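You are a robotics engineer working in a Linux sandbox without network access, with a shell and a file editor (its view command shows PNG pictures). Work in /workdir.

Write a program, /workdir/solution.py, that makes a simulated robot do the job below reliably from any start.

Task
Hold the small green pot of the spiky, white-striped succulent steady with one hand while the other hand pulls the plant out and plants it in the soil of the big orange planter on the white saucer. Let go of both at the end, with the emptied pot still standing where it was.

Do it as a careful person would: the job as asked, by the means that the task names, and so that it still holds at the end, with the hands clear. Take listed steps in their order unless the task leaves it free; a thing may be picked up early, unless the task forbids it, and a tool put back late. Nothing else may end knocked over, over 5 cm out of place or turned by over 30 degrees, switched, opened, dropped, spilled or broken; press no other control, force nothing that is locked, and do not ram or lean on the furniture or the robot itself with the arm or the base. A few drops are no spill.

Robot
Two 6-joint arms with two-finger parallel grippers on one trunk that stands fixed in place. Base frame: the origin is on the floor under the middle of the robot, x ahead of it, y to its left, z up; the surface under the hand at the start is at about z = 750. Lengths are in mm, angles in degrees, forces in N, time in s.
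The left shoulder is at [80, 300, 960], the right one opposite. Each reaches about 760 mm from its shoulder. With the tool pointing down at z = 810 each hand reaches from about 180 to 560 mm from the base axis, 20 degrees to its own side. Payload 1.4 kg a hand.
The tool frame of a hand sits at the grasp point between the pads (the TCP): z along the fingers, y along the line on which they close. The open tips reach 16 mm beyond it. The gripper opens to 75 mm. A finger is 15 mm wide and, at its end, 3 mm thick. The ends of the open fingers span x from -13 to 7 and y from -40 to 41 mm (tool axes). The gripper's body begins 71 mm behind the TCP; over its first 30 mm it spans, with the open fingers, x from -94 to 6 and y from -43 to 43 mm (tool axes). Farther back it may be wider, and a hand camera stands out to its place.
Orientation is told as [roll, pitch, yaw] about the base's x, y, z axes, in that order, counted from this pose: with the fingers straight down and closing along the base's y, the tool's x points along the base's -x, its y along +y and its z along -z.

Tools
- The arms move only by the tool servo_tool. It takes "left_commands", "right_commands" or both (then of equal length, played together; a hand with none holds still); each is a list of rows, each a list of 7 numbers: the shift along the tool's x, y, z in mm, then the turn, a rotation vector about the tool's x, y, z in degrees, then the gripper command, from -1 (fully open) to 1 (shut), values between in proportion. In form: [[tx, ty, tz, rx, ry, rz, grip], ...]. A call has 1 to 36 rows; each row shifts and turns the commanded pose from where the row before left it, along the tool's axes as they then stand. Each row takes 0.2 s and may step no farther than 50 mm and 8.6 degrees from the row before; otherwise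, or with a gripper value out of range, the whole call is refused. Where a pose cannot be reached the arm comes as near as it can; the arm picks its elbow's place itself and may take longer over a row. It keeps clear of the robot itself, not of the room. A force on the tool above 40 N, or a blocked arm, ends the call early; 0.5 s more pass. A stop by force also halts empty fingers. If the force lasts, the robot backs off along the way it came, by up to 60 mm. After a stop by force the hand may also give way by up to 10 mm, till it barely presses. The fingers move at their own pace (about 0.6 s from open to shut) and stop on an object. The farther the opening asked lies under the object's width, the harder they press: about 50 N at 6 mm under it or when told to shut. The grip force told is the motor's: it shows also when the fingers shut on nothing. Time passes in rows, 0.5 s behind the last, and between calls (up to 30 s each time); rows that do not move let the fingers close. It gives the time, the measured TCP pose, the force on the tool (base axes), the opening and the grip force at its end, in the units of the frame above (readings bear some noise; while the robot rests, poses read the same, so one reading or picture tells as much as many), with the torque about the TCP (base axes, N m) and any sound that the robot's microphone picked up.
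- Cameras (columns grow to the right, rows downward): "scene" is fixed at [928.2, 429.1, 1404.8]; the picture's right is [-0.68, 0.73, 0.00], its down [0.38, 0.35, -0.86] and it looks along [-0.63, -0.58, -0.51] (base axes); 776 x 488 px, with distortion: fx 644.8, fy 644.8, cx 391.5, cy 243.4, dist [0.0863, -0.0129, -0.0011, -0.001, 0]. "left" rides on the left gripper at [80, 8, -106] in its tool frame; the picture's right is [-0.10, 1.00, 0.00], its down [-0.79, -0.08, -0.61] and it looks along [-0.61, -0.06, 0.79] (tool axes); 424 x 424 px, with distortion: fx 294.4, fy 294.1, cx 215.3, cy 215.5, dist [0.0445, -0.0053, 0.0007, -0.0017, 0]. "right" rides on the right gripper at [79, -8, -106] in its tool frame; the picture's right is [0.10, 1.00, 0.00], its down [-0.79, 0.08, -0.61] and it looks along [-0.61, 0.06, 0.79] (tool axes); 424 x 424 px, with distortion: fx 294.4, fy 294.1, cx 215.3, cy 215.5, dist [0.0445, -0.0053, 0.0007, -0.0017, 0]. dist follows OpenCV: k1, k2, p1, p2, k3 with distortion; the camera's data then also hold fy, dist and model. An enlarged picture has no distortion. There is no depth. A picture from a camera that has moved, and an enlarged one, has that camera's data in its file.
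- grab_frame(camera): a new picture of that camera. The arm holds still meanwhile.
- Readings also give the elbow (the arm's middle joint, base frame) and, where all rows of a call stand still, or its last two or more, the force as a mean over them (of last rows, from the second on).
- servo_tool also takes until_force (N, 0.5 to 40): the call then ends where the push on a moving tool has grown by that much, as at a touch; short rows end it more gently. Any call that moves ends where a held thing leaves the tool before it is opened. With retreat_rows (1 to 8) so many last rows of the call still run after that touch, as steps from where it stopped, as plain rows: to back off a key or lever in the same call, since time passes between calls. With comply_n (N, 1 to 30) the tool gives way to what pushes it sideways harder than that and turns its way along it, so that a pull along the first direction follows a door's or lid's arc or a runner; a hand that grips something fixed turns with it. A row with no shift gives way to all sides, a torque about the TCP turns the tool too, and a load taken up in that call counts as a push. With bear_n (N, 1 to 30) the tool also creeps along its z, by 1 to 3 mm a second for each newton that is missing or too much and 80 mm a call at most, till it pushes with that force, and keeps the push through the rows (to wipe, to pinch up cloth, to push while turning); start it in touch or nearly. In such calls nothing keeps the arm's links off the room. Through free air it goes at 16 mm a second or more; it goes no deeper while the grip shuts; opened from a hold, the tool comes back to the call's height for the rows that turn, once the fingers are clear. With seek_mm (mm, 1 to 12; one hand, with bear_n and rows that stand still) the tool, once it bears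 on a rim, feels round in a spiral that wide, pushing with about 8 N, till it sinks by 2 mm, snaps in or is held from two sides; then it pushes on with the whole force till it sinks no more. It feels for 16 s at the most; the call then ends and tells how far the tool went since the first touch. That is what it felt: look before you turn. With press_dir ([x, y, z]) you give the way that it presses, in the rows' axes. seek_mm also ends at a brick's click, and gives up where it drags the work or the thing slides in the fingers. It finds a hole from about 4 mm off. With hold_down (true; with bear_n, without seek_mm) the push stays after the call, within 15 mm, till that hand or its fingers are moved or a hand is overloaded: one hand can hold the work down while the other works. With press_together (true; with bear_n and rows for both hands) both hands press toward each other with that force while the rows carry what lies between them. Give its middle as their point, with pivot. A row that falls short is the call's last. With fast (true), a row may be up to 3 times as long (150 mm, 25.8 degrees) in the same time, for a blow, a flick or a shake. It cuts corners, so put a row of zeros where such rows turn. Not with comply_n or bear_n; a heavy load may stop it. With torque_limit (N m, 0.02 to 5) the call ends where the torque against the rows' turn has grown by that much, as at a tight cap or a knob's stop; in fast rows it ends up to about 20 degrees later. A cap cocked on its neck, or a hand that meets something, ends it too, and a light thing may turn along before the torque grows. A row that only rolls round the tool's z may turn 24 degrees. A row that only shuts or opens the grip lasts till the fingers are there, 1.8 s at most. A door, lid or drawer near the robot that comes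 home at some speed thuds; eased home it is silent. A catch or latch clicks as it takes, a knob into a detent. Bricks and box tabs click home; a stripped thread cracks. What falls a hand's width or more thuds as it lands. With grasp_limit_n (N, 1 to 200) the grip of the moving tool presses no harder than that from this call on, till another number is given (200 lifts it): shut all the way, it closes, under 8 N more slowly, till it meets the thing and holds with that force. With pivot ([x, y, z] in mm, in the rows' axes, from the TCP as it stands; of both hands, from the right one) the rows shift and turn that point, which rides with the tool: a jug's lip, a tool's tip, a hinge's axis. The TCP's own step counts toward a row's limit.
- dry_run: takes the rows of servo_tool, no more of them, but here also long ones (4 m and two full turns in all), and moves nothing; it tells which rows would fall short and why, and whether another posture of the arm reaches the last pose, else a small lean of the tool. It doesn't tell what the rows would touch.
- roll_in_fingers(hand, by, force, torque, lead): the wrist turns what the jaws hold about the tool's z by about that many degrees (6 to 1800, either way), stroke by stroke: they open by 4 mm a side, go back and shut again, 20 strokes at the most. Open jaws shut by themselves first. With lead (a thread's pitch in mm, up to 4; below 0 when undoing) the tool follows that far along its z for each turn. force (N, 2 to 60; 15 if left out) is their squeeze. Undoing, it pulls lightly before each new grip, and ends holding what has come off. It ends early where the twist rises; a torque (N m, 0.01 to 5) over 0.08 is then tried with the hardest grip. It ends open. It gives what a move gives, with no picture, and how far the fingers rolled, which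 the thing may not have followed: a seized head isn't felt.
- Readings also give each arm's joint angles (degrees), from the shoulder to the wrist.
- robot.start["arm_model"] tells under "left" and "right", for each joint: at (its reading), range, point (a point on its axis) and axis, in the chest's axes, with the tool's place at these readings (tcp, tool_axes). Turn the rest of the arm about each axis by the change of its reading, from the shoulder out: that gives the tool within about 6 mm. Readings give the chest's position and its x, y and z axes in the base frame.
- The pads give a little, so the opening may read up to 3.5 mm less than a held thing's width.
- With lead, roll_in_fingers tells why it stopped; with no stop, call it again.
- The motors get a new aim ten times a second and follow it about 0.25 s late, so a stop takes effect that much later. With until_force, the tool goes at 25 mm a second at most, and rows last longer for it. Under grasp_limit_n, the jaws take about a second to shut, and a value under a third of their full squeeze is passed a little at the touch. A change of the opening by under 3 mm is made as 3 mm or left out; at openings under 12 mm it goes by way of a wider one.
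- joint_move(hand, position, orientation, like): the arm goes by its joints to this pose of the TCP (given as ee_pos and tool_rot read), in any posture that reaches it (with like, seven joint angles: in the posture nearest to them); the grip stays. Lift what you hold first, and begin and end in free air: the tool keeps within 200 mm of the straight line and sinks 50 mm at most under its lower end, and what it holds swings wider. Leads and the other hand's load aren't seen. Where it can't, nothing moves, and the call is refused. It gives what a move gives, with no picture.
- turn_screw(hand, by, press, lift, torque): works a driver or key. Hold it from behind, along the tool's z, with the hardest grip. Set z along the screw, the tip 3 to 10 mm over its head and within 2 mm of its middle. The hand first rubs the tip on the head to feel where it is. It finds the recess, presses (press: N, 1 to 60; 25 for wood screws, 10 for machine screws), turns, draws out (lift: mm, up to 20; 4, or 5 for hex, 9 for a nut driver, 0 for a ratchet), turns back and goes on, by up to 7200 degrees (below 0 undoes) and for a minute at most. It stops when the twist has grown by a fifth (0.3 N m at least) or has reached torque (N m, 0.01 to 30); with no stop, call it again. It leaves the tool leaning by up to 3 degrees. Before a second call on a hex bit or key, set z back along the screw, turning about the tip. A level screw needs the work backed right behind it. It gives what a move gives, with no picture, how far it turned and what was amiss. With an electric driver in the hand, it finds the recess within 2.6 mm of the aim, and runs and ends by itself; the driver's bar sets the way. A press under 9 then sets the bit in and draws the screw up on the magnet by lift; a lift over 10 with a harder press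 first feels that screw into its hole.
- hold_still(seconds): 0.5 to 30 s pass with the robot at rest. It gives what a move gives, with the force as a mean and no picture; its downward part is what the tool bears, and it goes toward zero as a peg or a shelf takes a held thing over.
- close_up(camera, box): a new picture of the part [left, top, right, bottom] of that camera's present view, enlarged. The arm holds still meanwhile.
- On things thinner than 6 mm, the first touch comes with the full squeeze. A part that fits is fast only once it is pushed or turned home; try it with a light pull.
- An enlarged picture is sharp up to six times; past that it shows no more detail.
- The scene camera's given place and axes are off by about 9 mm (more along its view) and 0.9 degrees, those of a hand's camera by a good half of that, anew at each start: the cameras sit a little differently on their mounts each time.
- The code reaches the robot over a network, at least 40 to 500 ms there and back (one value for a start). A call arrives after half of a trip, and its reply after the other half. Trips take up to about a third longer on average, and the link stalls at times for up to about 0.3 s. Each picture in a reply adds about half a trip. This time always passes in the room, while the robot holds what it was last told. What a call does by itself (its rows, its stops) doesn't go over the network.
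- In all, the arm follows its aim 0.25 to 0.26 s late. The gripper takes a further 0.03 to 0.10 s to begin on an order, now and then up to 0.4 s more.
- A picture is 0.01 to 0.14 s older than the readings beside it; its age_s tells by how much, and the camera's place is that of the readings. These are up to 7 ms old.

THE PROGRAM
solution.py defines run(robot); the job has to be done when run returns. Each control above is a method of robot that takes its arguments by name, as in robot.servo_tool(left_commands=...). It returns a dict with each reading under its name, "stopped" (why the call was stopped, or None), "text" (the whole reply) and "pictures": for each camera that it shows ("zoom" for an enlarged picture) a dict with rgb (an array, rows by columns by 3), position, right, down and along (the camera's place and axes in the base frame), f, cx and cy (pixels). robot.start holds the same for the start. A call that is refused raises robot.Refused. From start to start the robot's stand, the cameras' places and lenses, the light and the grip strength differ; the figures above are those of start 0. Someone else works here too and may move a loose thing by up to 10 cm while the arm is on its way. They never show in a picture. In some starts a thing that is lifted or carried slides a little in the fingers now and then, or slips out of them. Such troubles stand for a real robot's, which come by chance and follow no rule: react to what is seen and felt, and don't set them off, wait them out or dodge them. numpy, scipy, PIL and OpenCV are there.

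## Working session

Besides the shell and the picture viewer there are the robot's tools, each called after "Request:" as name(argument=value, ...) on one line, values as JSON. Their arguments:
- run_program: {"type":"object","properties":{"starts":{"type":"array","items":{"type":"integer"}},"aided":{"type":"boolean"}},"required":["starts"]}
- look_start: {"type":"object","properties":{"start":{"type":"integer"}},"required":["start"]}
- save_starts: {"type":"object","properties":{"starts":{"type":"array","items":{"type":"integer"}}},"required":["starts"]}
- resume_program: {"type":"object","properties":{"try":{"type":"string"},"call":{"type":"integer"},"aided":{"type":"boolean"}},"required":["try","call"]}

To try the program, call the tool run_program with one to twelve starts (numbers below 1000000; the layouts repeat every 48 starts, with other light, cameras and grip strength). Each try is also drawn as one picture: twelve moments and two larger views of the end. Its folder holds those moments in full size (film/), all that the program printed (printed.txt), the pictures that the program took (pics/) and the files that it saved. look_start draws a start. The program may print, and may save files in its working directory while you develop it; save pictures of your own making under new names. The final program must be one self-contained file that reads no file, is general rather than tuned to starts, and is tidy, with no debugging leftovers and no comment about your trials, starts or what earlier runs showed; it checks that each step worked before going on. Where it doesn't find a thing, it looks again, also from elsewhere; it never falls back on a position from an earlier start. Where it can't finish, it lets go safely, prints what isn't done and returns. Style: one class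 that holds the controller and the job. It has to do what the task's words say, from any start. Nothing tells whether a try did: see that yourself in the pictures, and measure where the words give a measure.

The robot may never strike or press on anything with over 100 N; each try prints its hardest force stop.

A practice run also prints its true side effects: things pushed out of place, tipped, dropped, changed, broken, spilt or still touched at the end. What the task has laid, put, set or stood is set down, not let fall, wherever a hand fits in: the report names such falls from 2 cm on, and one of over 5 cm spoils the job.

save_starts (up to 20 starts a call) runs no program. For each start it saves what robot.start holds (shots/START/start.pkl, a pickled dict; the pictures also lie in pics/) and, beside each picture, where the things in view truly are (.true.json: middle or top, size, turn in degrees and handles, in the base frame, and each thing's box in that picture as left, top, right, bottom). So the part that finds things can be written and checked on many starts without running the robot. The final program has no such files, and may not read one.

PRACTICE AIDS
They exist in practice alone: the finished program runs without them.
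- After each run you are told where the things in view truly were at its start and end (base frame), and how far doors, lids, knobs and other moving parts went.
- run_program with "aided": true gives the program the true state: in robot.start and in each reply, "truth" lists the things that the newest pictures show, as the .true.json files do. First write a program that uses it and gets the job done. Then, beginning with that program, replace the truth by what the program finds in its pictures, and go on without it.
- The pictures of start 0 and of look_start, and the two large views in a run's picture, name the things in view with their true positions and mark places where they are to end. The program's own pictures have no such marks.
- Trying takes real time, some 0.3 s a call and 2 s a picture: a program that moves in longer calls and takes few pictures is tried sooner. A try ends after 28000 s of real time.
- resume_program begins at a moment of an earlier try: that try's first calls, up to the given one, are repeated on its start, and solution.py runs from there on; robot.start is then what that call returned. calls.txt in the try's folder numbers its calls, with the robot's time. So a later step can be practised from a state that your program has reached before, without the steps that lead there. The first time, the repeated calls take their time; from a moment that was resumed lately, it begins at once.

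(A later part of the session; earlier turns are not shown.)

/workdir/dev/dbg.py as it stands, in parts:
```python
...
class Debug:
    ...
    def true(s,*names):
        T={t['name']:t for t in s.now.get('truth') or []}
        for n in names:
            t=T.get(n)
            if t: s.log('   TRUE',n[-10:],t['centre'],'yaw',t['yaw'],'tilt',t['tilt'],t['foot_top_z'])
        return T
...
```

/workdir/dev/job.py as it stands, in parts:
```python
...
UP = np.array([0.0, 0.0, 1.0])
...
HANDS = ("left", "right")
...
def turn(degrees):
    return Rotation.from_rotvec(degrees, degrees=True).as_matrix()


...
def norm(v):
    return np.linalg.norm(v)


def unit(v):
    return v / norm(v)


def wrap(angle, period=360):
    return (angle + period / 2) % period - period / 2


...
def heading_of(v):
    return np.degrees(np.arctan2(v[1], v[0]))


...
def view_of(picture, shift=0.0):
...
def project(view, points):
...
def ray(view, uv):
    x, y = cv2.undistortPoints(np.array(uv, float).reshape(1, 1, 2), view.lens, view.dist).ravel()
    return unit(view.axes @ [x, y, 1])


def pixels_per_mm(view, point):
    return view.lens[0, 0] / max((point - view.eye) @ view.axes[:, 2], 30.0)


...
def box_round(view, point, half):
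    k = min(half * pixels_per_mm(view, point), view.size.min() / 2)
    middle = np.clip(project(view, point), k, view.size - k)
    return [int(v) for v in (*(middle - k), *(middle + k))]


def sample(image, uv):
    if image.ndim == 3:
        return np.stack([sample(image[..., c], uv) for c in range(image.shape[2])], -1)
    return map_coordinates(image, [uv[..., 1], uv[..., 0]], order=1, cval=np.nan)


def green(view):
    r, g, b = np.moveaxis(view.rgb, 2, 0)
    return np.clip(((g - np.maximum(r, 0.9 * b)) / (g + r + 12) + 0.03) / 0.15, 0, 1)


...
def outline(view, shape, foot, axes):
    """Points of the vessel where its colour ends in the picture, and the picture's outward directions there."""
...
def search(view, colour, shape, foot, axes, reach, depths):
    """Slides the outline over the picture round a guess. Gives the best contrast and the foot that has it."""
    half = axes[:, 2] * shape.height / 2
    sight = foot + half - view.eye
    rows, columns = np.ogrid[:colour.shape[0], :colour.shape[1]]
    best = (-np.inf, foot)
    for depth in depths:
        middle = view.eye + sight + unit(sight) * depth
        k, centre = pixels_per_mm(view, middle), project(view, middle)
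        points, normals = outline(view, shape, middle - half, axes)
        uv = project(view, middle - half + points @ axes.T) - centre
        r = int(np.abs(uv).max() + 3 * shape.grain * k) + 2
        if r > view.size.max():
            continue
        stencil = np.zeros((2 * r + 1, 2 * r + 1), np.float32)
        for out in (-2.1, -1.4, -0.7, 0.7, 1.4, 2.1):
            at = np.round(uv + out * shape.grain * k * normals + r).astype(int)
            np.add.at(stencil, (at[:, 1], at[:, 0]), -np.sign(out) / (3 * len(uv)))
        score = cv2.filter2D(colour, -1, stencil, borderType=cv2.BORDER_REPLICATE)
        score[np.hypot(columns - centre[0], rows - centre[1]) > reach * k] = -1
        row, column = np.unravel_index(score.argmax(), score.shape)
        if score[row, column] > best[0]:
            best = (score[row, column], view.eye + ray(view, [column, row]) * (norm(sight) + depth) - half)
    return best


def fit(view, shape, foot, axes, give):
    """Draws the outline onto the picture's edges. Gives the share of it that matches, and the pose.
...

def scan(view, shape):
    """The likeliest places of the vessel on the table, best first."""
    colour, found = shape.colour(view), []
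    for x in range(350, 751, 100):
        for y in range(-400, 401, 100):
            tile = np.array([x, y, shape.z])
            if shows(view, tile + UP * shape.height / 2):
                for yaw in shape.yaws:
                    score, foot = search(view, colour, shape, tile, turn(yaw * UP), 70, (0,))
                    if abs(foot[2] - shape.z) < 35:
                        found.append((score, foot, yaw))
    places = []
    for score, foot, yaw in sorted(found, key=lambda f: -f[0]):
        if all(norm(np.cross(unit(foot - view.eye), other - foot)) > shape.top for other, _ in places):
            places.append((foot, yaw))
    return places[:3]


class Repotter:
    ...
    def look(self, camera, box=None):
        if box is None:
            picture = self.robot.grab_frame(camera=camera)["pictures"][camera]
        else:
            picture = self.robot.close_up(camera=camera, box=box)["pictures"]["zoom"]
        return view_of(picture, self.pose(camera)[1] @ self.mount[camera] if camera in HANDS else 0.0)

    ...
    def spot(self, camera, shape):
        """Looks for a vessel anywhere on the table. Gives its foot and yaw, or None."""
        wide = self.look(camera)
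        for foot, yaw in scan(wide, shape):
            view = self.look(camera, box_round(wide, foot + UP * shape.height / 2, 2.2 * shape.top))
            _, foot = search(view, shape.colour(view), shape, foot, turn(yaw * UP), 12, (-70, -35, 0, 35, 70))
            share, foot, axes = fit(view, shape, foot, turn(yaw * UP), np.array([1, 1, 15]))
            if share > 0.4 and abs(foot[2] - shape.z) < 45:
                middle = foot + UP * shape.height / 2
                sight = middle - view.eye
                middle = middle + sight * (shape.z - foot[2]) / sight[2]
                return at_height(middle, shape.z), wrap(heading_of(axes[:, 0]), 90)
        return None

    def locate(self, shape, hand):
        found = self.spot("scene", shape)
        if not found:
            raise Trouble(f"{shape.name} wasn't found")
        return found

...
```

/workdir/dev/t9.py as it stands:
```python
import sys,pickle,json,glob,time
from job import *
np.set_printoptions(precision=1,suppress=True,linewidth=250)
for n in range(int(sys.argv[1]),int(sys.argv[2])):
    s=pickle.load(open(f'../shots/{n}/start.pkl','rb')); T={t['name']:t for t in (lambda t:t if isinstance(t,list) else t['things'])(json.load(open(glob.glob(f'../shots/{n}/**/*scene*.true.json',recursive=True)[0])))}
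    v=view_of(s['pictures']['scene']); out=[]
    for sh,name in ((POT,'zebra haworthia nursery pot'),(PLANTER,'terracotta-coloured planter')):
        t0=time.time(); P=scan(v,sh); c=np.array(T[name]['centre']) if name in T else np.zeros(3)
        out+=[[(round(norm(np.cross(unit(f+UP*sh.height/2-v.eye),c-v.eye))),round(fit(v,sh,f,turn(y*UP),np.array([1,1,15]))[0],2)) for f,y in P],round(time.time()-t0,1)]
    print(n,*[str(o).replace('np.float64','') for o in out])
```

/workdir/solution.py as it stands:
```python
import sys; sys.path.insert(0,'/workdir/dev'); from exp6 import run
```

```bash
cd /workdir/dev; python - <<'E'
import cv2,numpy as np,pickle
from job import *
ims=[]
for n in (2,17,15,4,3,22):
    s=pickle.load(open(f'../shots/{n}/start.pkl','rb')); ims.append(s['pictures']['scene']['rgb'][:,:,::-1])
cv2.imwrite('a.png',np.vstack([np.hstack(ims[i:i+2]) for i in (0,2,4)]))
E
```

```text
(no output)
```

View /workdir/dev/a.png

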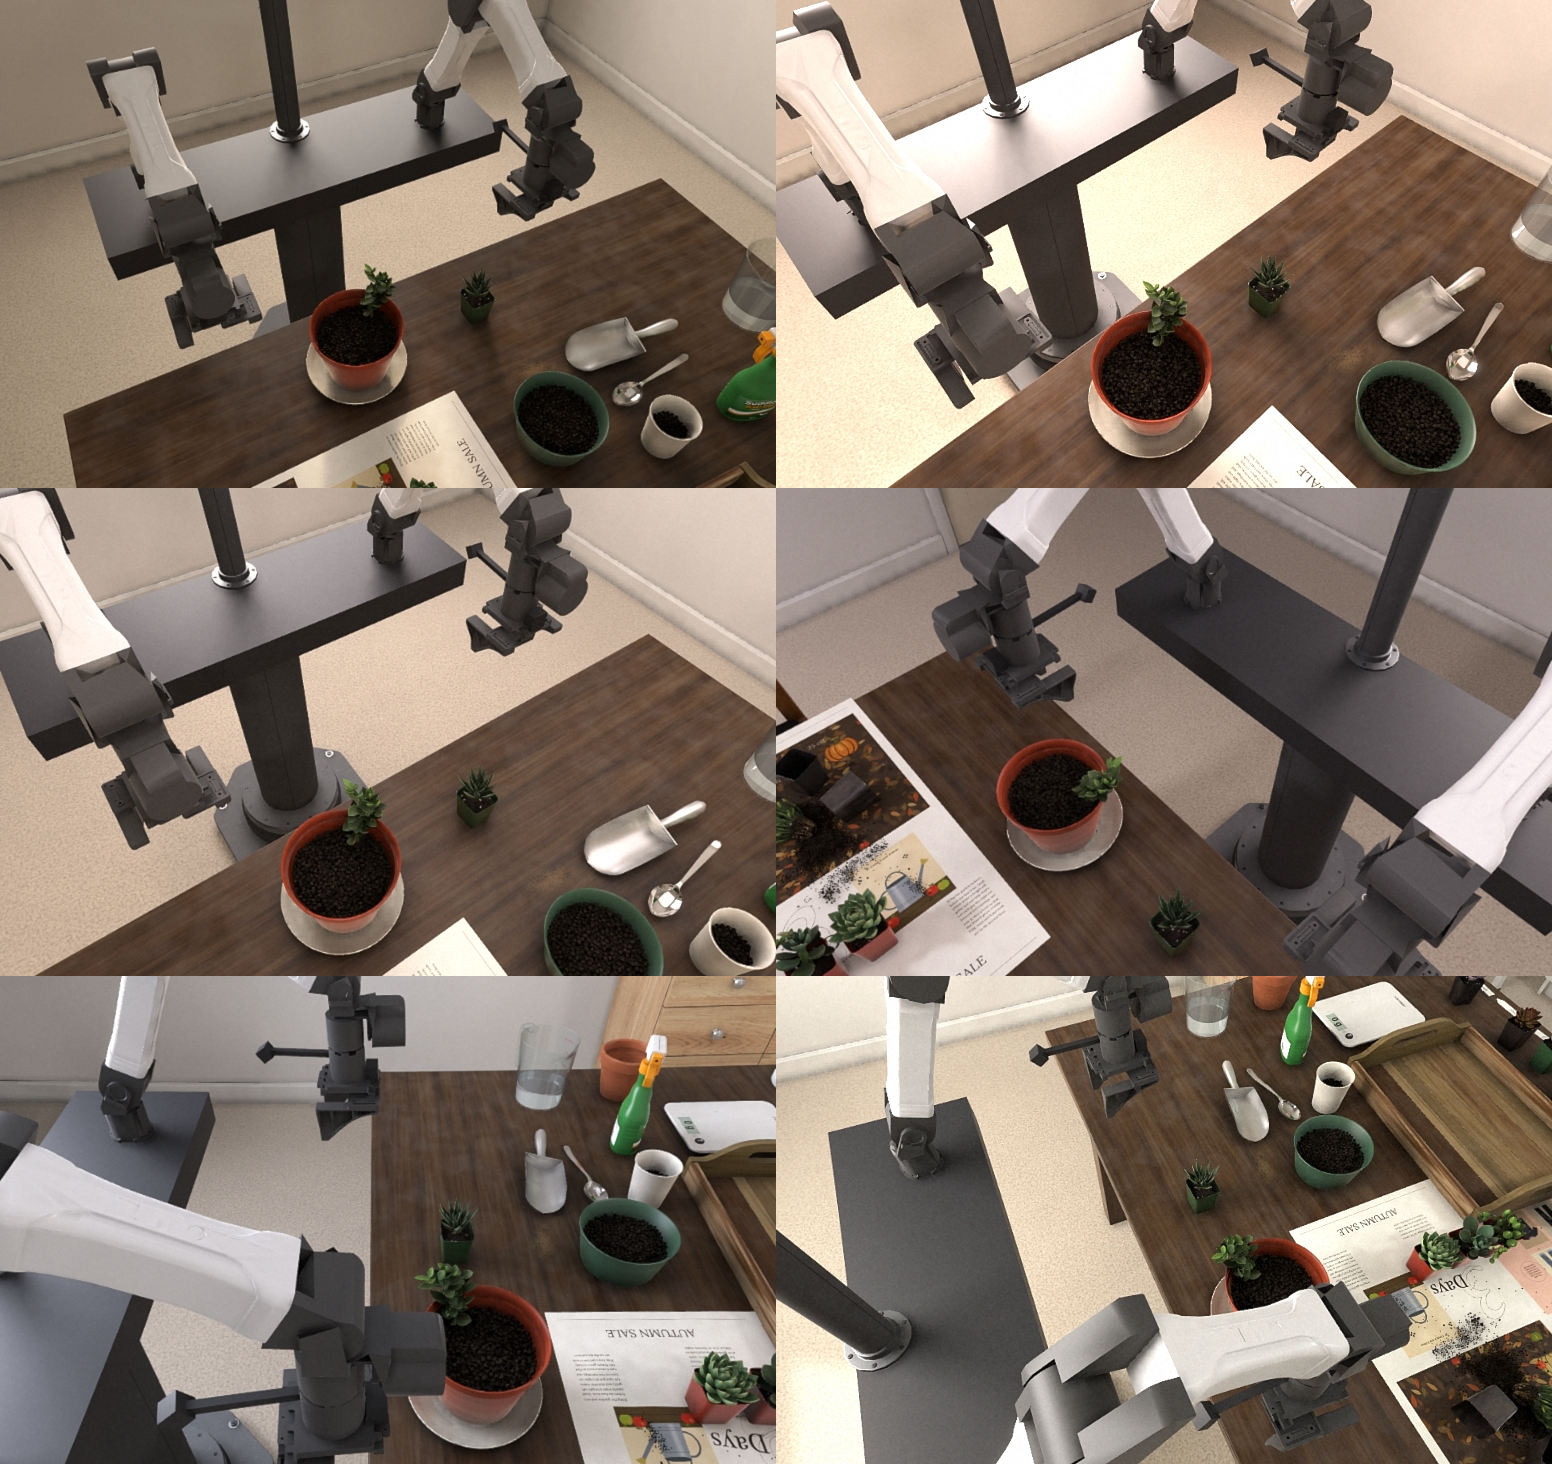

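```bash
cd /workdir/dev; cat > t10.py <<'E'
import sys,pickle,json,glob,time
from job import *
np.set_printoptions(precision=2,suppress=True,linewidth=250)
def load(n):
    s=pickle.load(open(f'../shots/{n}/start.pkl','rb')); T={t['name']:t for t in (lambda t:t if isinstance(t,list) else t['things'])(json.load(open(glob.glob(f'../shots/{n}/**/*scene*.true.json',recursive=True)[0])))}
    return s,T
if __name__=='__main__':
  for n in range(0,36):
    s,T=load(n); v=view_of(s['pictures']['scene'])
    G=np.mgrid[30:131:20,-280:281:20,955:956].reshape(3,-1).T
    c=sample(v.rgb,project(v,G)); c=c[np.isfinite(c).all(1)]
    wb=np.median(c/c[:,1:2],0)
    l,t,r,b=T['zebra haworthia nursery pot']['box']; p=v.rgb[(t+2*b)//3:b-3,l+6:r-6].reshape(-1,3); p=p[np.argsort(p[:,1]/p[:,0])[len(p)//2:]].mean(0)
    tb=v.rgb[b+3:b+12,l:r].reshape(-1,3).mean(0)
    o=[]
    for h in HANDS:
        q=s['pictures'][h]['rgb'][385:420,100:330].reshape(-1,3)+1.; o.append(np.median(q/q[:,1:2],0)[[0,2]])
    print(n,len(c),'beam',wb[[0,2]],'pot',p.round(),(p/p[1])[[0,2]],(p/p[1]/wb)[[0,2]],'table',(tb/tb[1]/wb)[[0,2]],'hands',*o)
E
python t10.py 2>&1 | grep -v Warn
```

```text
  tb=v.rgb[b+3:b+12,l:r].reshape(-1,3).mean(0)
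  ret = um.true_divide(
0 174 beam [1.05 1.02] pot [21. 27. 16.] [0.78 0.57] [0.74 0.56] table [1.25 0.79] hands [1.03 1.01] [1.05 1.03]
1 174 beam [0.97 1.08] pot [55. 73. 51.] [0.75 0.7 ] [0.78 0.65] table [1.36 0.69] hands [0.97 1.06] [1.01 1.02]
2 174 beam [1.05 0.96] pot [24. 28. 14.] [0.84 0.51] [0.8  0.53] table [1.29 0.77] hands [1.09 0.93] [1.12 0.92]
3 139 beam [1.01 1.04] pot [21. 31. 18.] [0.67 0.57] [0.67 0.55] table [0.85 0.64] hands [0.98 1.08] [0.99 1.07]
4 174 beam [1.07 1.02] pot [41. 39. 28.] [1.05 0.71] [0.98 0.69] table [1.21 0.82] hands [1.05 1.02] [1.1  1.01]
5 174 beam [0.99 1.  ] pot [31. 39. 23.] [0.79 0.58] [0.8  0.58] table [1.25 0.86] hands [0.98 1.1 ] [0.98 1.11]
6 174 beam [1.06 0.89] pot [14. 18.  8.] [0.81 0.44] [0.76 0.5 ] table [1.28 0.8 ] hands [1.03 0.95] [1.05 0.94]
7 174 beam [1.02 0.99] pot [29. 35. 19.] [0.83 0.54] [0.81 0.55] table [1.25 0.81] hands [0.97 1.05] [0.98 1.04]
8 161 beam [0.95 1.1 ] pot [27. 37. 21.] [0.73 0.58] [0.77 0.52] table [1.31 0.74] hands [0.99 1.06] [1.01 1.04]
9 174 beam [1.1  0.97] pot [19. 22. 11.] [0.83 0.48] [0.75 0.49] table [1.3  0.78] hands [1.05 1.  ] [1.07 1.  ]
10 174 beam [1.1  0.94] pot [24. 29. 15.] [0.81 0.51] [0.74 0.54] table [1.22 0.82] hands [1.06 0.95] [1.06 0.96]
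11 174 beam [1.07 0.93] pot [38. 50. 30.] [0.77 0.61] [0.72 0.65] table [1.19 0.86] hands [1.04 0.88] [1.05 0.96]
12 174 beam [1.05 0.93] pot [33. 40. 22.] [0.81 0.54] [0.77 0.58] table [1.24 0.79] hands [0.98 1.03] [0.95 1.07]
13 174 beam [1.1  0.87] pot [24. 29. 15.] [0.83 0.5 ] [0.75 0.58] table [1.2  0.85] hands [1.08 0.93] [1.1  0.92]
14 174 beam [0.99 1.03] pot [29. 36. 23.] [0.82 0.63] [0.82 0.62] table [1.2  0.86] hands [0.98 1.04] [1.01 1.01]
15 174 beam [1.07 0.98] pot [37. 39. 23.] [0.95 0.58] [0.89 0.59] table [1.2  0.85] hands [1.03 0.99] [1.   1.02]
16 174 beam [1.1  0.93] pot [36. 49. 28.] [0.74 0.57] [0.68 0.62] table [1.19 0.9 ] hands [1.03 0.99] [0.97 1.05]
17 174 beam [1.   0.97] pot [39. 40. 22.] [0.97 0.56] [0.97 0.57] table [1.36 0.79] hands [1.09 0.95] [1.11 0.96]
18 174 beam [1.03 0.94] pot [27. 38. 22.] [0.71 0.57] [0.68 0.61] table [1.16 0.93] hands [1.03 1.02] [0.98 1.04]
19 155 beam [1.02 1.02] pot [40. 51. 32.] [0.77 0.63] [0.76 0.62] table [1.32 0.71] hands [1. 1.] [1.04 0.98]
20 174 beam [1.03 1.02] pot [24. 28. 17.] [0.86 0.6 ] [0.84 0.59] table [1.22 0.84] hands [1.05 0.99] [1.09 0.98]
21 162 beam [1.06 0.94] pot [30. 37. 20.] [0.83 0.55] [0.78 0.58] table [1.25 0.78] hands [1.08 0.94] [1.05 0.96]
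22 158 beam [1.03 0.98] pot [37. 46. 27.] [0.8  0.58] [0.78 0.59] table [1.28 0.74] hands [1.02 0.99] [1.06 0.97]
23 174 beam [1.03 0.98] pot [17. 26. 13.] [0.65 0.51] [0.63 0.52] table [1.27 0.77] hands [1.05 1.  ] [1.04 0.99]
24 171 beam [1.01 0.97] pot [38. 43. 25.] [0.87 0.59] [0.86 0.6 ] table [1.26 0.76] hands [1.11 0.9 ] [1.07 0.92]
25 150 beam [0.98 1.13] pot [45. 50. 37.] [0.89 0.73] [0.91 0.65] table [1.33 0.72] hands [0.99 1.07] [0.85 1.17]
26 174 beam [1.1 0.9] pot [25. 31. 16.] [0.82 0.51] [0.75 0.57] table [1.2  0.86] hands [1.   1.05] [1.04 0.98]
27 174 beam [1.11 0.9 ] pot [30. 36. 20.] [0.82 0.56] [0.74 0.62] table [nan nan] hands [1.09 0.98] [1.08 0.96]
28 174 beam [1.11 0.93] pot [28. 35. 20.] [0.79 0.57] [0.71 0.62] table [1.21 0.84] hands [1.07 0.96] [1.06 0.97]
29 174 beam [1.02 0.96] pot [21. 29. 16.] [0.73 0.55] [0.71 0.57] table [1.19 0.87] hands [1.02 1.02] [1.05 0.98]
30 172 beam [0.98 0.99] pot [29. 39. 22.] [0.74 0.56] [0.76 0.56] table [1.3  0.71] hands [1.05 0.93] [1.12 0.91]
31 174 beam [0.95 1.05] pot [34. 40. 23.] [0.85 0.58] [0.9  0.55] table [1.28 0.8 ] hands [1.   1.04] [0.97 1.03]
32 174 beam [1.08 0.94] pot [18. 23. 12.] [0.77 0.51] [0.71 0.54] table [1.16 0.91] hands [1.01 1.03] [1.06 1.02]
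33 174 beam [1.05 0.89] pot [32. 47. 25.] [0.69 0.54] [0.66 0.6 ] table [1.15 0.96] hands [0.98 1.06] [0.96 1.05]
34 164 beam [1.04 0.99] pot [25. 30. 17.] [0.82 0.56] [0.79 0.57] table [1.27 0.77] hands [0.99 1.03] [0.98 1.01]
35 174 beam [1.01 1.02] pot [27. 35. 21.] [0.77 0.58] [0.77 0.57] table [1.26 0.79] hands [1.11 0.91] [1.07 0.94]
```

```bash
cd /workdir/dev; python - <<'E'
s=open('job.py').read()
s=s.replace('''    r, g, b = np.moveaxis(view.rgb, 2, 0)
    return np.clip(((g - np.maximum(r, 0.9 * b)) / (g + r + 12) + 0.03) / 0.15, 0, 1)
''','''    r, g, b = np.log(np.moveaxis(view.rgb, 2, 0) + 6)
    return np.clip((g - 0.58 * r - 0.42 * b - 0.03) / 0.17, 0, 1)
''')
a=s.index("    rows, columns = np.ogrid"); b=s.index("    return best\n")
s=s[:a]+'''    best = (-np.inf, foot)
    for depth in depths:
        middle = view.eye + sight + unit(sight) * depth
        k, centre = pixels_per_mm(view, middle), project(view, middle)
        points, normals = outline(view, shape, middle - half, axes)
        uv = project(view, middle - half + points @ axes.T) - centre
        r, slide = int(np.abs(uv).max() + 3 * shape.grain * k) + 2, int(reach * k)
        if r > 2 * view.size.max():
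            continue
        stencil = np.zeros((2 * r + 1, 2 * r + 1), np.float32)
        for out in (-2.1, -1.4, -0.7, 0.7, 1.4, 2.1):
            at = np.round(uv + out * shape.grain * k * normals + r).astype(int)
            np.add.at(stencil, (at[:, 1], at[:, 0]), -np.sign(out) / (3 * len(uv)))
        patch = cv2.getRectSubPix(colour, (2 * (r + slide) + 1,) * 2, tuple(map(float, centre)))
        _, score, _, corner = cv2.minMaxLoc(cv2.matchTemplate(patch, stencil, cv2.TM_CCORR))
        if score > best[0]:
            best = (score, view.eye + ray(view, centre + corner - slide) * (norm(sight) + depth) - half)
'''+s[b:]
s=s.replace('''                    score, foot = search(view, colour, shape, tile, turn(yaw * UP), 70, (0,))
                    if abs(foot[2] - shape.z) < 35:
                        found.append((score, foot, yaw))
''','''                    score, foot = search(view, colour, shape, tile, turn(yaw * UP), 60, (0,))
                    found.append((score, on_table(view, shape, foot), yaw))
''')
s=s.replace('''def scan(view''','''def on_table(view, shape, foot):
    """The place on the table where the vessel is seen in the same direction."""
    sight = foot + UP * shape.height / 2 - view.eye
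    return foot + sight * (shape.z - foot[2]) / sight[2]


def scan(view''')
s=s.replace("return places[:3]","return places[:4]")
a=s.index("        wide = self.look(camera)"); b=s.index("    def locate")
s=s[:a]+'''        wide, best, found = self.look(camera), 0.4, None
        for foot, yaw in scan(wide, shape):
            view = self.look(camera, box_round(wide, foot + UP * shape.height / 2, 1.6 * shape.top + 30))
            _, foot = search(view, shape.colour(view), shape, foot, turn(yaw * UP), 12, (-40, 0, 40))
            share, foot, axes = fit(view, shape, foot, turn(yaw * UP), np.array([1, 1, 15]))
            if share > best and abs(foot[2] - shape.z) < 60:
                best, found = share, (on_table(view, shape, foot), wrap(heading_of(axes[:, 0]), 90))
            if best > 0.55:
                break
        return found

'''+s[b:]
open('job.py','w').write(s)
E
python t9.py 0 60
```

```text
0 [(12, (0.84)), (379, (0.31)), (234, (0.3)), (377, (0.24))] 1.8 [(19, (0.68)), (90, (0.06)), (248, 0.0), (108, (0.06))] 2.0
1 [(12, (0.92)), (144, (0.45)), (207, (0.41)), (166, (0.34))] 1.9 [(12, (0.66)), (115, (0.09)), (140, (0.11)), (131, 0.0)] 1.9
2 [(10, (0.91)), (369, (0.42)), (199, (0.34)), (199, (0.35))] 1.6 [(15, (0.63)), (125, (0.09)), (119, 0.0), (143, 0.0)] 1.6
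3 [(7, (0.78)), (85, (0.3)), (34, (0.41)), (189, (0.22))] 1.5 [(17, (0.38)), (122, 0.0), (110, (0.08)), (113, 0.0)] 1.9
4 [(5, (0.9)), (227, (0.32)), (379, (0.46)), (31, (0.4))] 1.6 [(9, (0.63)), (250, 0.0), (124, (0.07)), (132, (0.1))] 1.8
5 [(18, (0.85)), (208, (0.33)), (162, (0.39)), (177, (0.39))] 1.5 [(16, (0.56)), (131, (0.1)), (141, (0.11)), (125, 0.0)] 1.8
6 [(18, (0.82)), (225, (0.38)), (38, (0.38)), (405, (0.25))] 1.2 [(17, (0.69)), (103, 0.0), (122, 0.0), (143, (0.08))] 1.2
7 [(7, (0.87)), (152, (0.51)), (162, (0.4)), (205, (0.19))] 1.5 [(8, (0.55)), (129, 0.0), (112, (0.12)), (123, 0.0)] 1.8
8 [(2, (0.87)), (125, (0.45)), (605, (0.38)), (86, (0.29))] 1.9 [(5, (0.44)), (120, (0.09)), (129, (0.1)), (260, (0.1))] 2.4
9 [(3, (0.88)), (126, (0.42)), (43, (0.36)), (135, (0.21))] 2.1 [(6, (0.63)), (124, (0.1)), (122, 0.0), (113, (0.07))] 2.0
10 [(16, (0.89)), (182, (0.35)), (217, (0.33)), (216, (0.37))] 1.6 [(13, (0.65)), (128, (0.14)), (132, 0.0), (141, 0.0)] 1.5
11 [(15, (0.84)), (184, (0.44)), (194, (0.32)), (196, (0.33))] 1.1 [(9, (0.61)), (101, (0.08)), (138, 0.0), (116, 0.0)] 2.2
12 [(13, (0.85)), (235, (0.33)), (376, (0.28)), (369, (0.22))] 1.9 [(12, (0.82)), (237, 0.0), (136, 0.0), (92, (0.1))] 1.9
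13 [(12, (0.83)), (171, (0.41)), (179, (0.33)), (51, (0.34))] 3.0 [(8, (0.57)), (105, (0.09)), (136, 0.0), (122, 0.0)] 2.7
14 [(12, (0.86)), (211, (0.29)), (199, (0.29)), (195, (0.33))] 2.5 [(16, (0.61)), (116, 0.0), (112, (0.11)), (135, 0.0)] 1.8
15 [(35, (0.9)), (217, (0.32)), (214, (0.47)), (171, 0.0)] 1.7 [(30, (0.78)), (127, (0.12)), (92, 0.0), (158, 0.0)] 1.8
16 [(6, (0.83)), (204, (0.37)), (225, (0.29)), (235, (0.16))] 1.7 [(9, (0.76)), (128, (0.11)), (119, 0.0), (122, 0.0)] 1.7
17 [(9, (0.87)), (177, (0.43)), (213, (0.35)), (186, (0.39))] 1.8 [(9, (0.64)), (135, (0.12)), (116, 0.0), (141, 0.0)] 1.5
18 [(8, (0.84)), (202, (0.39)), (187, (0.2)), (155, (0.19))] 2.0 [(11, (0.57)), (119, (0.07)), (127, 0.0), (119, 0.0)] 1.8
19 [(7, (0.87)), (136, (0.45)), (201, (0.39)), (163, (0.3))] 2.0 [(8, (0.68)), (110, (0.09)), (132, (0.13)), (137, 0.0)] 1.8
20 [(12, (0.75)), (209, (0.38)), (37, (0.3)), (191, 0.0)] 1.8 [(14, (0.51)), (134, 0.0), (119, 0.0), (111, (0.13))] 1.8
21 [(12, (0.81)), (233, (0.28)), (54, (0.34)), (209, (0.27))] 1.5 [(10, (0.69)), (94, (0.07)), (105, (0.12)), (136, (0.1))] 1.4
22 [(23, (0.84)), (136, (0.31)), (227, (0.41)), (255, (0.36))] 1.2 [(17, (0.35)), (268, (0.1)), (140, (0.13)), (205, (0.07))] 1.5
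23 [(6, (0.88)), (232, (0.37)), (37, (0.38)), (220, (0.39))] 1.2 [(7, (0.75)), (89, (0.15)), (243, 0.0), (105, (0.22))] 1.4
24 [(8, (0.87)), (229, (0.36)), (232, (0.33)), (234, (0.2))] 2.2 [(5, (0.56)), (272, (0.08)), (133, (0.08)), (126, 0.0)] 2.0
25 [(11, (0.87)), (242, (0.3)), (60, (0.21)), (226, (0.33))] 1.9 [(14, (0.55)), (135, (0.12)), (132, (0.11)), (123, (0.05))] 1.8
26 [(19, (0.86)), (176, (0.32)), (223, (0.48)), (182, (0.4))] 1.2 [(12, (0.59)), (114, (0.07)), (133, 0.0), (118, 0.0)] 1.4
27 [(11, (0.85)), (222, (0.34)), (202, (0.27)), (46, (0.29))] 2.1 [(9, (0.59)), (82, (0.06)), (129, 0.0), (119, 0.0)] 1.6
28 [(11, (0.85)), (229, (0.27)), (241, (0.26)), (213, (0.26))] 1.1 [(12, (0.83)), (84, (0.06)), (95, (0.09)), (139, 0.0)] 1.7
29 [(14, (0.83)), (180, (0.34)), (187, (0.32)), (213, (0.29))] 1.5 [(13, (0.54)), (92, (0.08)), (122, 0.0), (128, 0.0)] 1.4
30 [(19, (0.82)), (109, (0.37)), (83, (0.29)), (69, (0.51))] 1.3 [(17, (0.61)), (138, (0.11)), (135, (0.09)), (204, 0.0)] 1.3
31 [(9, (0.86)), (178, (0.33)), (184, (0.39)), (207, (0.35))] 1.2 [(14, (0.56)), (127, 0.0), (127, (0.12)), (135, 0.0)] 1.4
32 [(4, (0.84)), (187, (0.41)), (195, (0.32)), (184, (0.22))] 1.3 [(1, (0.61)), (96, (0.08)), (126, 0.0), (129, 0.0)] 1.4
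33 [(5, (0.86)), (218, (0.42)), (55, (0.31)), (232, (0.33))] 1.3 [(8, (0.67)), (127, (0.09)), (128, 0.0), (78, (0.11))] 1.6
34 [(17, (0.83)), (236, (0.28)), (228, (0.26)), (238, (0.42))] 1.2 [(18, (0.63)), (95, (0.09)), (146, 0.0), (106, 0.0)] 1.3
35 [(11, (0.91)), (142, (0.45)), (40, (0.33)), (299, (0.25))] 1.2 [(9, (0.6)), (133, (0.16)), (124, (0.39)), (132, 0.0)] 1.6
36 [(13, (0.86)), (205, (0.36)), (183, (0.33)), (187, (0.27))] 2.0 [(6, (0.58)), (118, (0.12)), (114, (0.11)), (139, 0.0)] 2.0
37 [(4, (0.83)), (179, (0.43)), (206, (0.31)), (231, (0.33))] 1.8 [(3, (0.52)), (114, (0.1)), (122, 0.0), (130, 0.0)] 2.1
38 [(23, (0.88)), (131, (0.49)), (137, (0.23)), (143, (0.22))] 1.4 [(23, (0.57)), (116, 0.0), (127, 0.0), (104, (0.07))] 2.3
39 [(10, (0.54)), (213, (0.47)), (383, (0.37)), (323, (0.3))] 1.6 [(17, (0.65)), (229, (0.12)), (99, (0.07)), (110, 0.0)] 2.2
40 [(10, (0.83)), (220, (0.3)), (21, (0.24)), (35, (0.31))] 1.8 [(14, (0.77)), (71, (0.06)), (125, 0.0), (116, (0.08))] 2.5
41 [(7, (0.91)), (141, (0.52)), (359, (0.51)), (295, (0.33))] 2.7 [(3, (0.67)), (137, (0.07)), (128, (0.08)), (129, 0.0)] 1.6
42 [(14, (0.88)), (157, (0.59)), (234, (0.41)), (206, (0.35))] 1.5 [(14, (0.75)), (130, (0.2)), (115, 0.0), (113, (0.09))] 1.7
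43 [(5, (0.87)), (55, (0.3)), (221, (0.31)), (213, (0.42))] 1.7 [(10, (0.54)), (133, (0.1)), (132, 0.0), (124, 0.0)] 1.5
44 [(3, (0.86)), (222, (0.41)), (232, (0.22)), (37, (0.28))] 1.9 [(2, (0.57)), (88, (0.06)), (125, (0.07)), (108, (0.06))] 2.0
45 [(18, (0.87)), (157, (0.43)), (163, (0.27)), (226, (0.35))] 1.7 [(15, (0.7)), (124, 0.0), (105, (0.09)), (122, 0.0)] 2.1
46 [(26, (0.87)), (192, (0.34)), (214, (0.38)), (196, (0.27))] 1.7 [(20, (0.56)), (117, (0.12)), (99, 0.0), (146, 0.0)] 2.0
47 [(9, (0.81)), (231, (0.39)), (61, (0.34)), (240, (0.18))] 1.8 [(7, (0.55)), (95, (0.06)), (133, 0.0), (109, 0.0)] 2.7
48 [(13, (0.83)), (209, 0.0), (371, (0.37)), (260, 0.0)] 1.2 [(19, (0.72)), (245, 0.0), (101, (0.12)), (146, 0.0)] 2.4
49 [(17, (0.85)), (115, (0.32)), (199, (0.38)), (199, (0.36))] 2.0 [(15, (0.59)), (116, (0.11)), (108, (0.07)), (141, 0.0)] 1.8
50 [(19, (0.87)), (116, (0.5)), (239, (0.29)), (247, (0.33))] 1.5 [(16, (0.59)), (117, (0.12)), (143, 0.0), (105, 0.0)] 1.7
51 [(13, (0.87)), (171, (0.46)), (201, (0.38)), (175, (0.17))] 1.4 [(11, (0.55)), (123, (0.11)), (117, 0.0), (135, (0.06))] 1.9
52 [(5, (0.86)), (217, (0.32)), (178, (0.38)), (234, (0.34))] 1.8 [(3, (0.57)), (113, (0.09)), (129, 0.0), (128, 0.0)] 1.8
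53 [(19, (0.87)), (188, (0.35)), (197, (0.34)), (196, (0.41))] 2.4 [(17, (0.67)), (133, (0.18)), (112, 0.0), (143, 0.0)] 2.5
54 [(10, (0.87)), (398, (0.47)), (216, (0.35)), (244, (0.45))] 2.1 [(10, (0.69)), (265, (0.1)), (134, (0.11)), (137, (0.06))] 2.3
55 [(13, (0.86)), (106, (0.4)), (61, (0.32)), (205, 0.0)] 2.1 [(12, (0.51)), (138, (0.1)), (122, (0.08)), (134, 0.0)] 1.9
56 [(2, (0.84)), (118, (0.45)), (603, (0.35)), (208, (0.4))] 1.9 [(4, (0.41)), (263, (0.11)), (117, (0.09)), (180, (0.06))] 3.0
57 [(11, (0.85)), (244, (0.3)), (235, (0.29)), (42, (0.31))] 1.8 [(13, (0.6)), (103, (0.09)), (103, (0.1)), (125, (0.15))] 2.2
58 [(0, (0.84)), (175, (0.36)), (217, (0.34)), (242, (0.34))] 2.1 [(8, (0.56)), (116, (0.12)), (121, 0.0), (134, 0.0)] 2.4
59 [(2, (0.85)), (198, (0.33)), (222, (0.39)), (227, (0.35))] 2.0 [(4, (0.67)), (128, (0.08)), (141, 0.0), (118, 0.0)] 1.8
```

```bash
cd /workdir/dev; python - <<'E'
s=open('job.py').read()
s=s.replace("wide, best, found = self.look(camera), 0.4, None","wide, best, found = self.look(camera), 0.3, None")
open('job.py','w').write(s)
E
cd ..; echo "import sys; sys.path.insert(0,'/workdir/dev'); from wrap import run" > solution.py
```

```text
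(no output)
```

Request:
run_program(starts=[0,1,2,3], aided=true)

```text
start 0: the program ran to its end; ended at 149 s after 96 calls; force stops 0; side effects: none; picture: runs/016_start0/film.png
truly, at the start (base frame, mm): zebra haworthia nursery pot middle [510.0, 50.0, 779.0], turned -90.0 degrees; zebra haworthia middle [510.0, 48.0, 806.0], turned -90.0 degrees; terracotta-coloured planter middle [515.0, -199.0, 815.0], turned -90.0 degrees; jade crassula middle [472.0, -151.0, 841.0], turned -90.0 degrees; white saucer middle [510.0, -200.0, 761.0], turned -90.0 degrees; metal scoop middle [695.0, 250.0, 771.0], turned 82.0 degrees; dusty empty nursery pot middle [734.0, -458.0, 773.0], turned -82.0 degrees; watering jug middle [735.0, 535.0, 822.0], turned 110.0 degrees; green echeveria middle [805.0, -231.0, 801.0], turned -89.0 degrees; green echeveria nursery pot middle [809.0, -229.0, 779.0], turned -89.0 degrees
truly, at the end (base frame, mm): zebra haworthia nursery pot middle [509.0, 48.0, 779.0], turned -90.0 degrees; zebra haworthia middle [522.0, -221.0, 853.0], turned -81.0 degrees; jade crassula middle [472.0, -150.0, 841.0], turned -92.0 degrees; terracotta-coloured planter middle [514.0, -199.0, 815.0], turned -90.0 degrees; metal scoop middle [695.0, 250.0, 771.0], turned 82.0 degrees; white saucer middle [510.0, -200.0, 761.0], turned -90.0 degrees; spoon middle [772.0, 250.0, 759.0], turned -84.0 degrees; potting mix tub middle [775.0, 35.0, 785.0], turned -90.0 degrees; gravel cup middle [865.0, 180.0, 793.0], turned -90.0 degrees; plant mister trigger middle [865.0, 311.0, 930.0], turned to -0.0 degrees (shut 0.0, open 20.0); dusty empty nursery pot middle [734.0, -458.0, 773.0], turned -82.0 degrees; green echeveria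 middle [805.0, -231.0, 801.0], turned -89.0 degrees; plant mister middle [875.0, 340.0, 862.0], turned 70.0 degrees; green echeveria nursery pot middle [809.0, -229.0, 779.0], turned -89.0 degrees; watering jug middle [735.0, 535.0, 822.0], turned 110.0 degrees
truly, parts that move: plant mister trigger turns from 0 (shut) to 20 (open) degrees: -0 at the start, -0 to -0 on the way, -0 at the end

start 1: the program ran to its end; ended at 40 s after 37 calls; force stops 0; side effects: none; picture: runs/016_start1/film.png
truly, at the start (base frame, mm): zebra haworthia nursery pot middle [610.0, 150.0, 779.0], turned -90.0 degrees; zebra haworthia middle [610.0, 148.0, 806.0], turned -90.0 degrees; terracotta-coloured planter middle [615.0, -99.0, 815.0], turned -90.0 degrees; jade crassula middle [572.0, -51.0, 841.0], turned -90.0 degrees; white saucer middle [610.0, -100.0, 761.0], turned -90.0 degrees; metal scoop middle [795.0, 350.0, 771.0], turned 82.0 degrees
truly, at the end (base frame, mm): zebra haworthia nursery pot middle [610.0, 150.0, 779.0], turned -90.0 degrees; zebra haworthia middle [610.0, 148.0, 806.0], turned -90.0 degrees; jade crassula middle [572.0, -51.0, 841.0], turned -90.0 degrees; metal scoop middle [795.0, 350.0, 771.0], turned 82.0 degrees; terracotta-coloured planter middle [615.0, -99.0, 815.0], turned -90.0 degrees; white saucer middle [610.0, -100.0, 761.0], turned -90.0 degrees; potting mix tub middle [875.0, 135.0, 785.0], turned -90.0 degrees; spoon middle [872.0, 350.0, 759.0], turned -84.0 degrees; gravel cup middle [965.0, 280.0, 793.0], turned -90.0 degrees; green echeveria middle [905.0, -131.0, 801.0], turned -89.0 degrees; green echeveria nursery pot middle [909.0, -129.0, 779.0], turned -89.0 degrees
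truly, parts that move: plant mister trigger turns from 0 (shut) to 20 (open) degrees: -0 at the start, -0 to -0 on the way, -0 at the end
Not done: the left hand is held back

start 2: the program ran to its end; ended at 147 s after 98 calls; force stops 0; side effects: none; picture: runs/016_start2/film.png
truly, at the start (base frame, mm): zebra haworthia nursery pot middle [510.0, 150.0, 779.0], turned -90.0 degrees; zebra haworthia middle [510.0, 148.0, 806.0], turned -90.0 degrees; terracotta-coloured planter middle [515.0, -99.0, 815.0], turned -90.0 degrees; white saucer middle [510.0, -100.0, 761.0], turned -90.0 degrees; jade crassula middle [472.0, -51.0, 841.0], turned -90.0 degrees; metal scoop middle [695.0, 350.0, 771.0], turned 82.0 degrees; dusty empty nursery pot middle [734.0, -358.0, 773.0], turned -82.0 degrees; spoon middle [772.0, 350.0, 759.0], turned -84.0 degrees; potting mix tub middle [775.0, 135.0, 785.0], turned -90.0 degrees
truly, at the end (base frame, mm): zebra haworthia nursery pot middle [510.0, 148.0, 779.0], turned -89.0 degrees; zebra haworthia middle [517.0, -129.0, 861.0], turned -95.0 degrees; metal scoop middle [695.0, 350.0, 771.0], turned 82.0 degrees; jade crassula middle [472.0, -52.0, 841.0], turned -89.0 degrees; terracotta-coloured planter middle [515.0, -100.0, 815.0], turned -90.0 degrees; spoon middle [772.0, 350.0, 759.0], turned -84.0 degrees; white saucer middle [510.0, -100.0, 761.0], turned -90.0 degrees; potting mix tub middle [775.0, 135.0, 785.0], turned -90.0 degrees; gravel cup middle [865.0, 280.0, 793.0], turned -90.0 degrees; plant mister trigger middle [865.0, 411.0, 930.0], turned to -0.0 degrees (shut 0.0, open 20.0); plant mister middle [875.0, 440.0, 862.0], turned 70.0 degrees; green echeveria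 middle [805.0, -131.0, 801.0], turned -89.0 degrees; watering jug middle [735.0, 635.0, 822.0], turned 110.0 degrees
truly, parts that move: plant mister trigger turns from 0 (shut) to 20 (open) degrees: -0 at the start, -0 to -0 on the way, -0 at the end

start 3: the program ran to its end; ended at 27 s after 27 calls; force stops 0; side effects: none; picture: runs/016_start3/film.png
truly, at the start (base frame, mm): zebra haworthia nursery pot middle [610.0, 100.0, 779.0], turned -90.0 degrees; zebra haworthia middle [610.0, 98.0, 806.0], turned -90.0 degrees; jade crassula middle [572.0, -101.0, 841.0], turned -90.0 degrees; terracotta-coloured planter middle [615.0, -149.0, 815.0], turned -90.0 degrees; white saucer middle [610.0, -150.0, 761.0], turned -90.0 degrees; metal scoop middle [795.0, 300.0, 771.0], turned 82.0 degrees
truly, at the end (base frame, mm): zebra haworthia nursery pot middle [610.0, 100.0, 779.0], turned -90.0 degrees; zebra haworthia middle [610.0, 98.0, 806.0], turned -90.0 degrees; jade crassula middle [572.0, -101.0, 841.0], turned -90.0 degrees; terracotta-coloured planter middle [615.0, -149.0, 815.0], turned -90.0 degrees; white saucer middle [610.0, -150.0, 761.0], turned -90.0 degrees; metal scoop middle [795.0, 300.0, 771.0], turned 82.0 degrees
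Not done: the small green pot wasn't found
```

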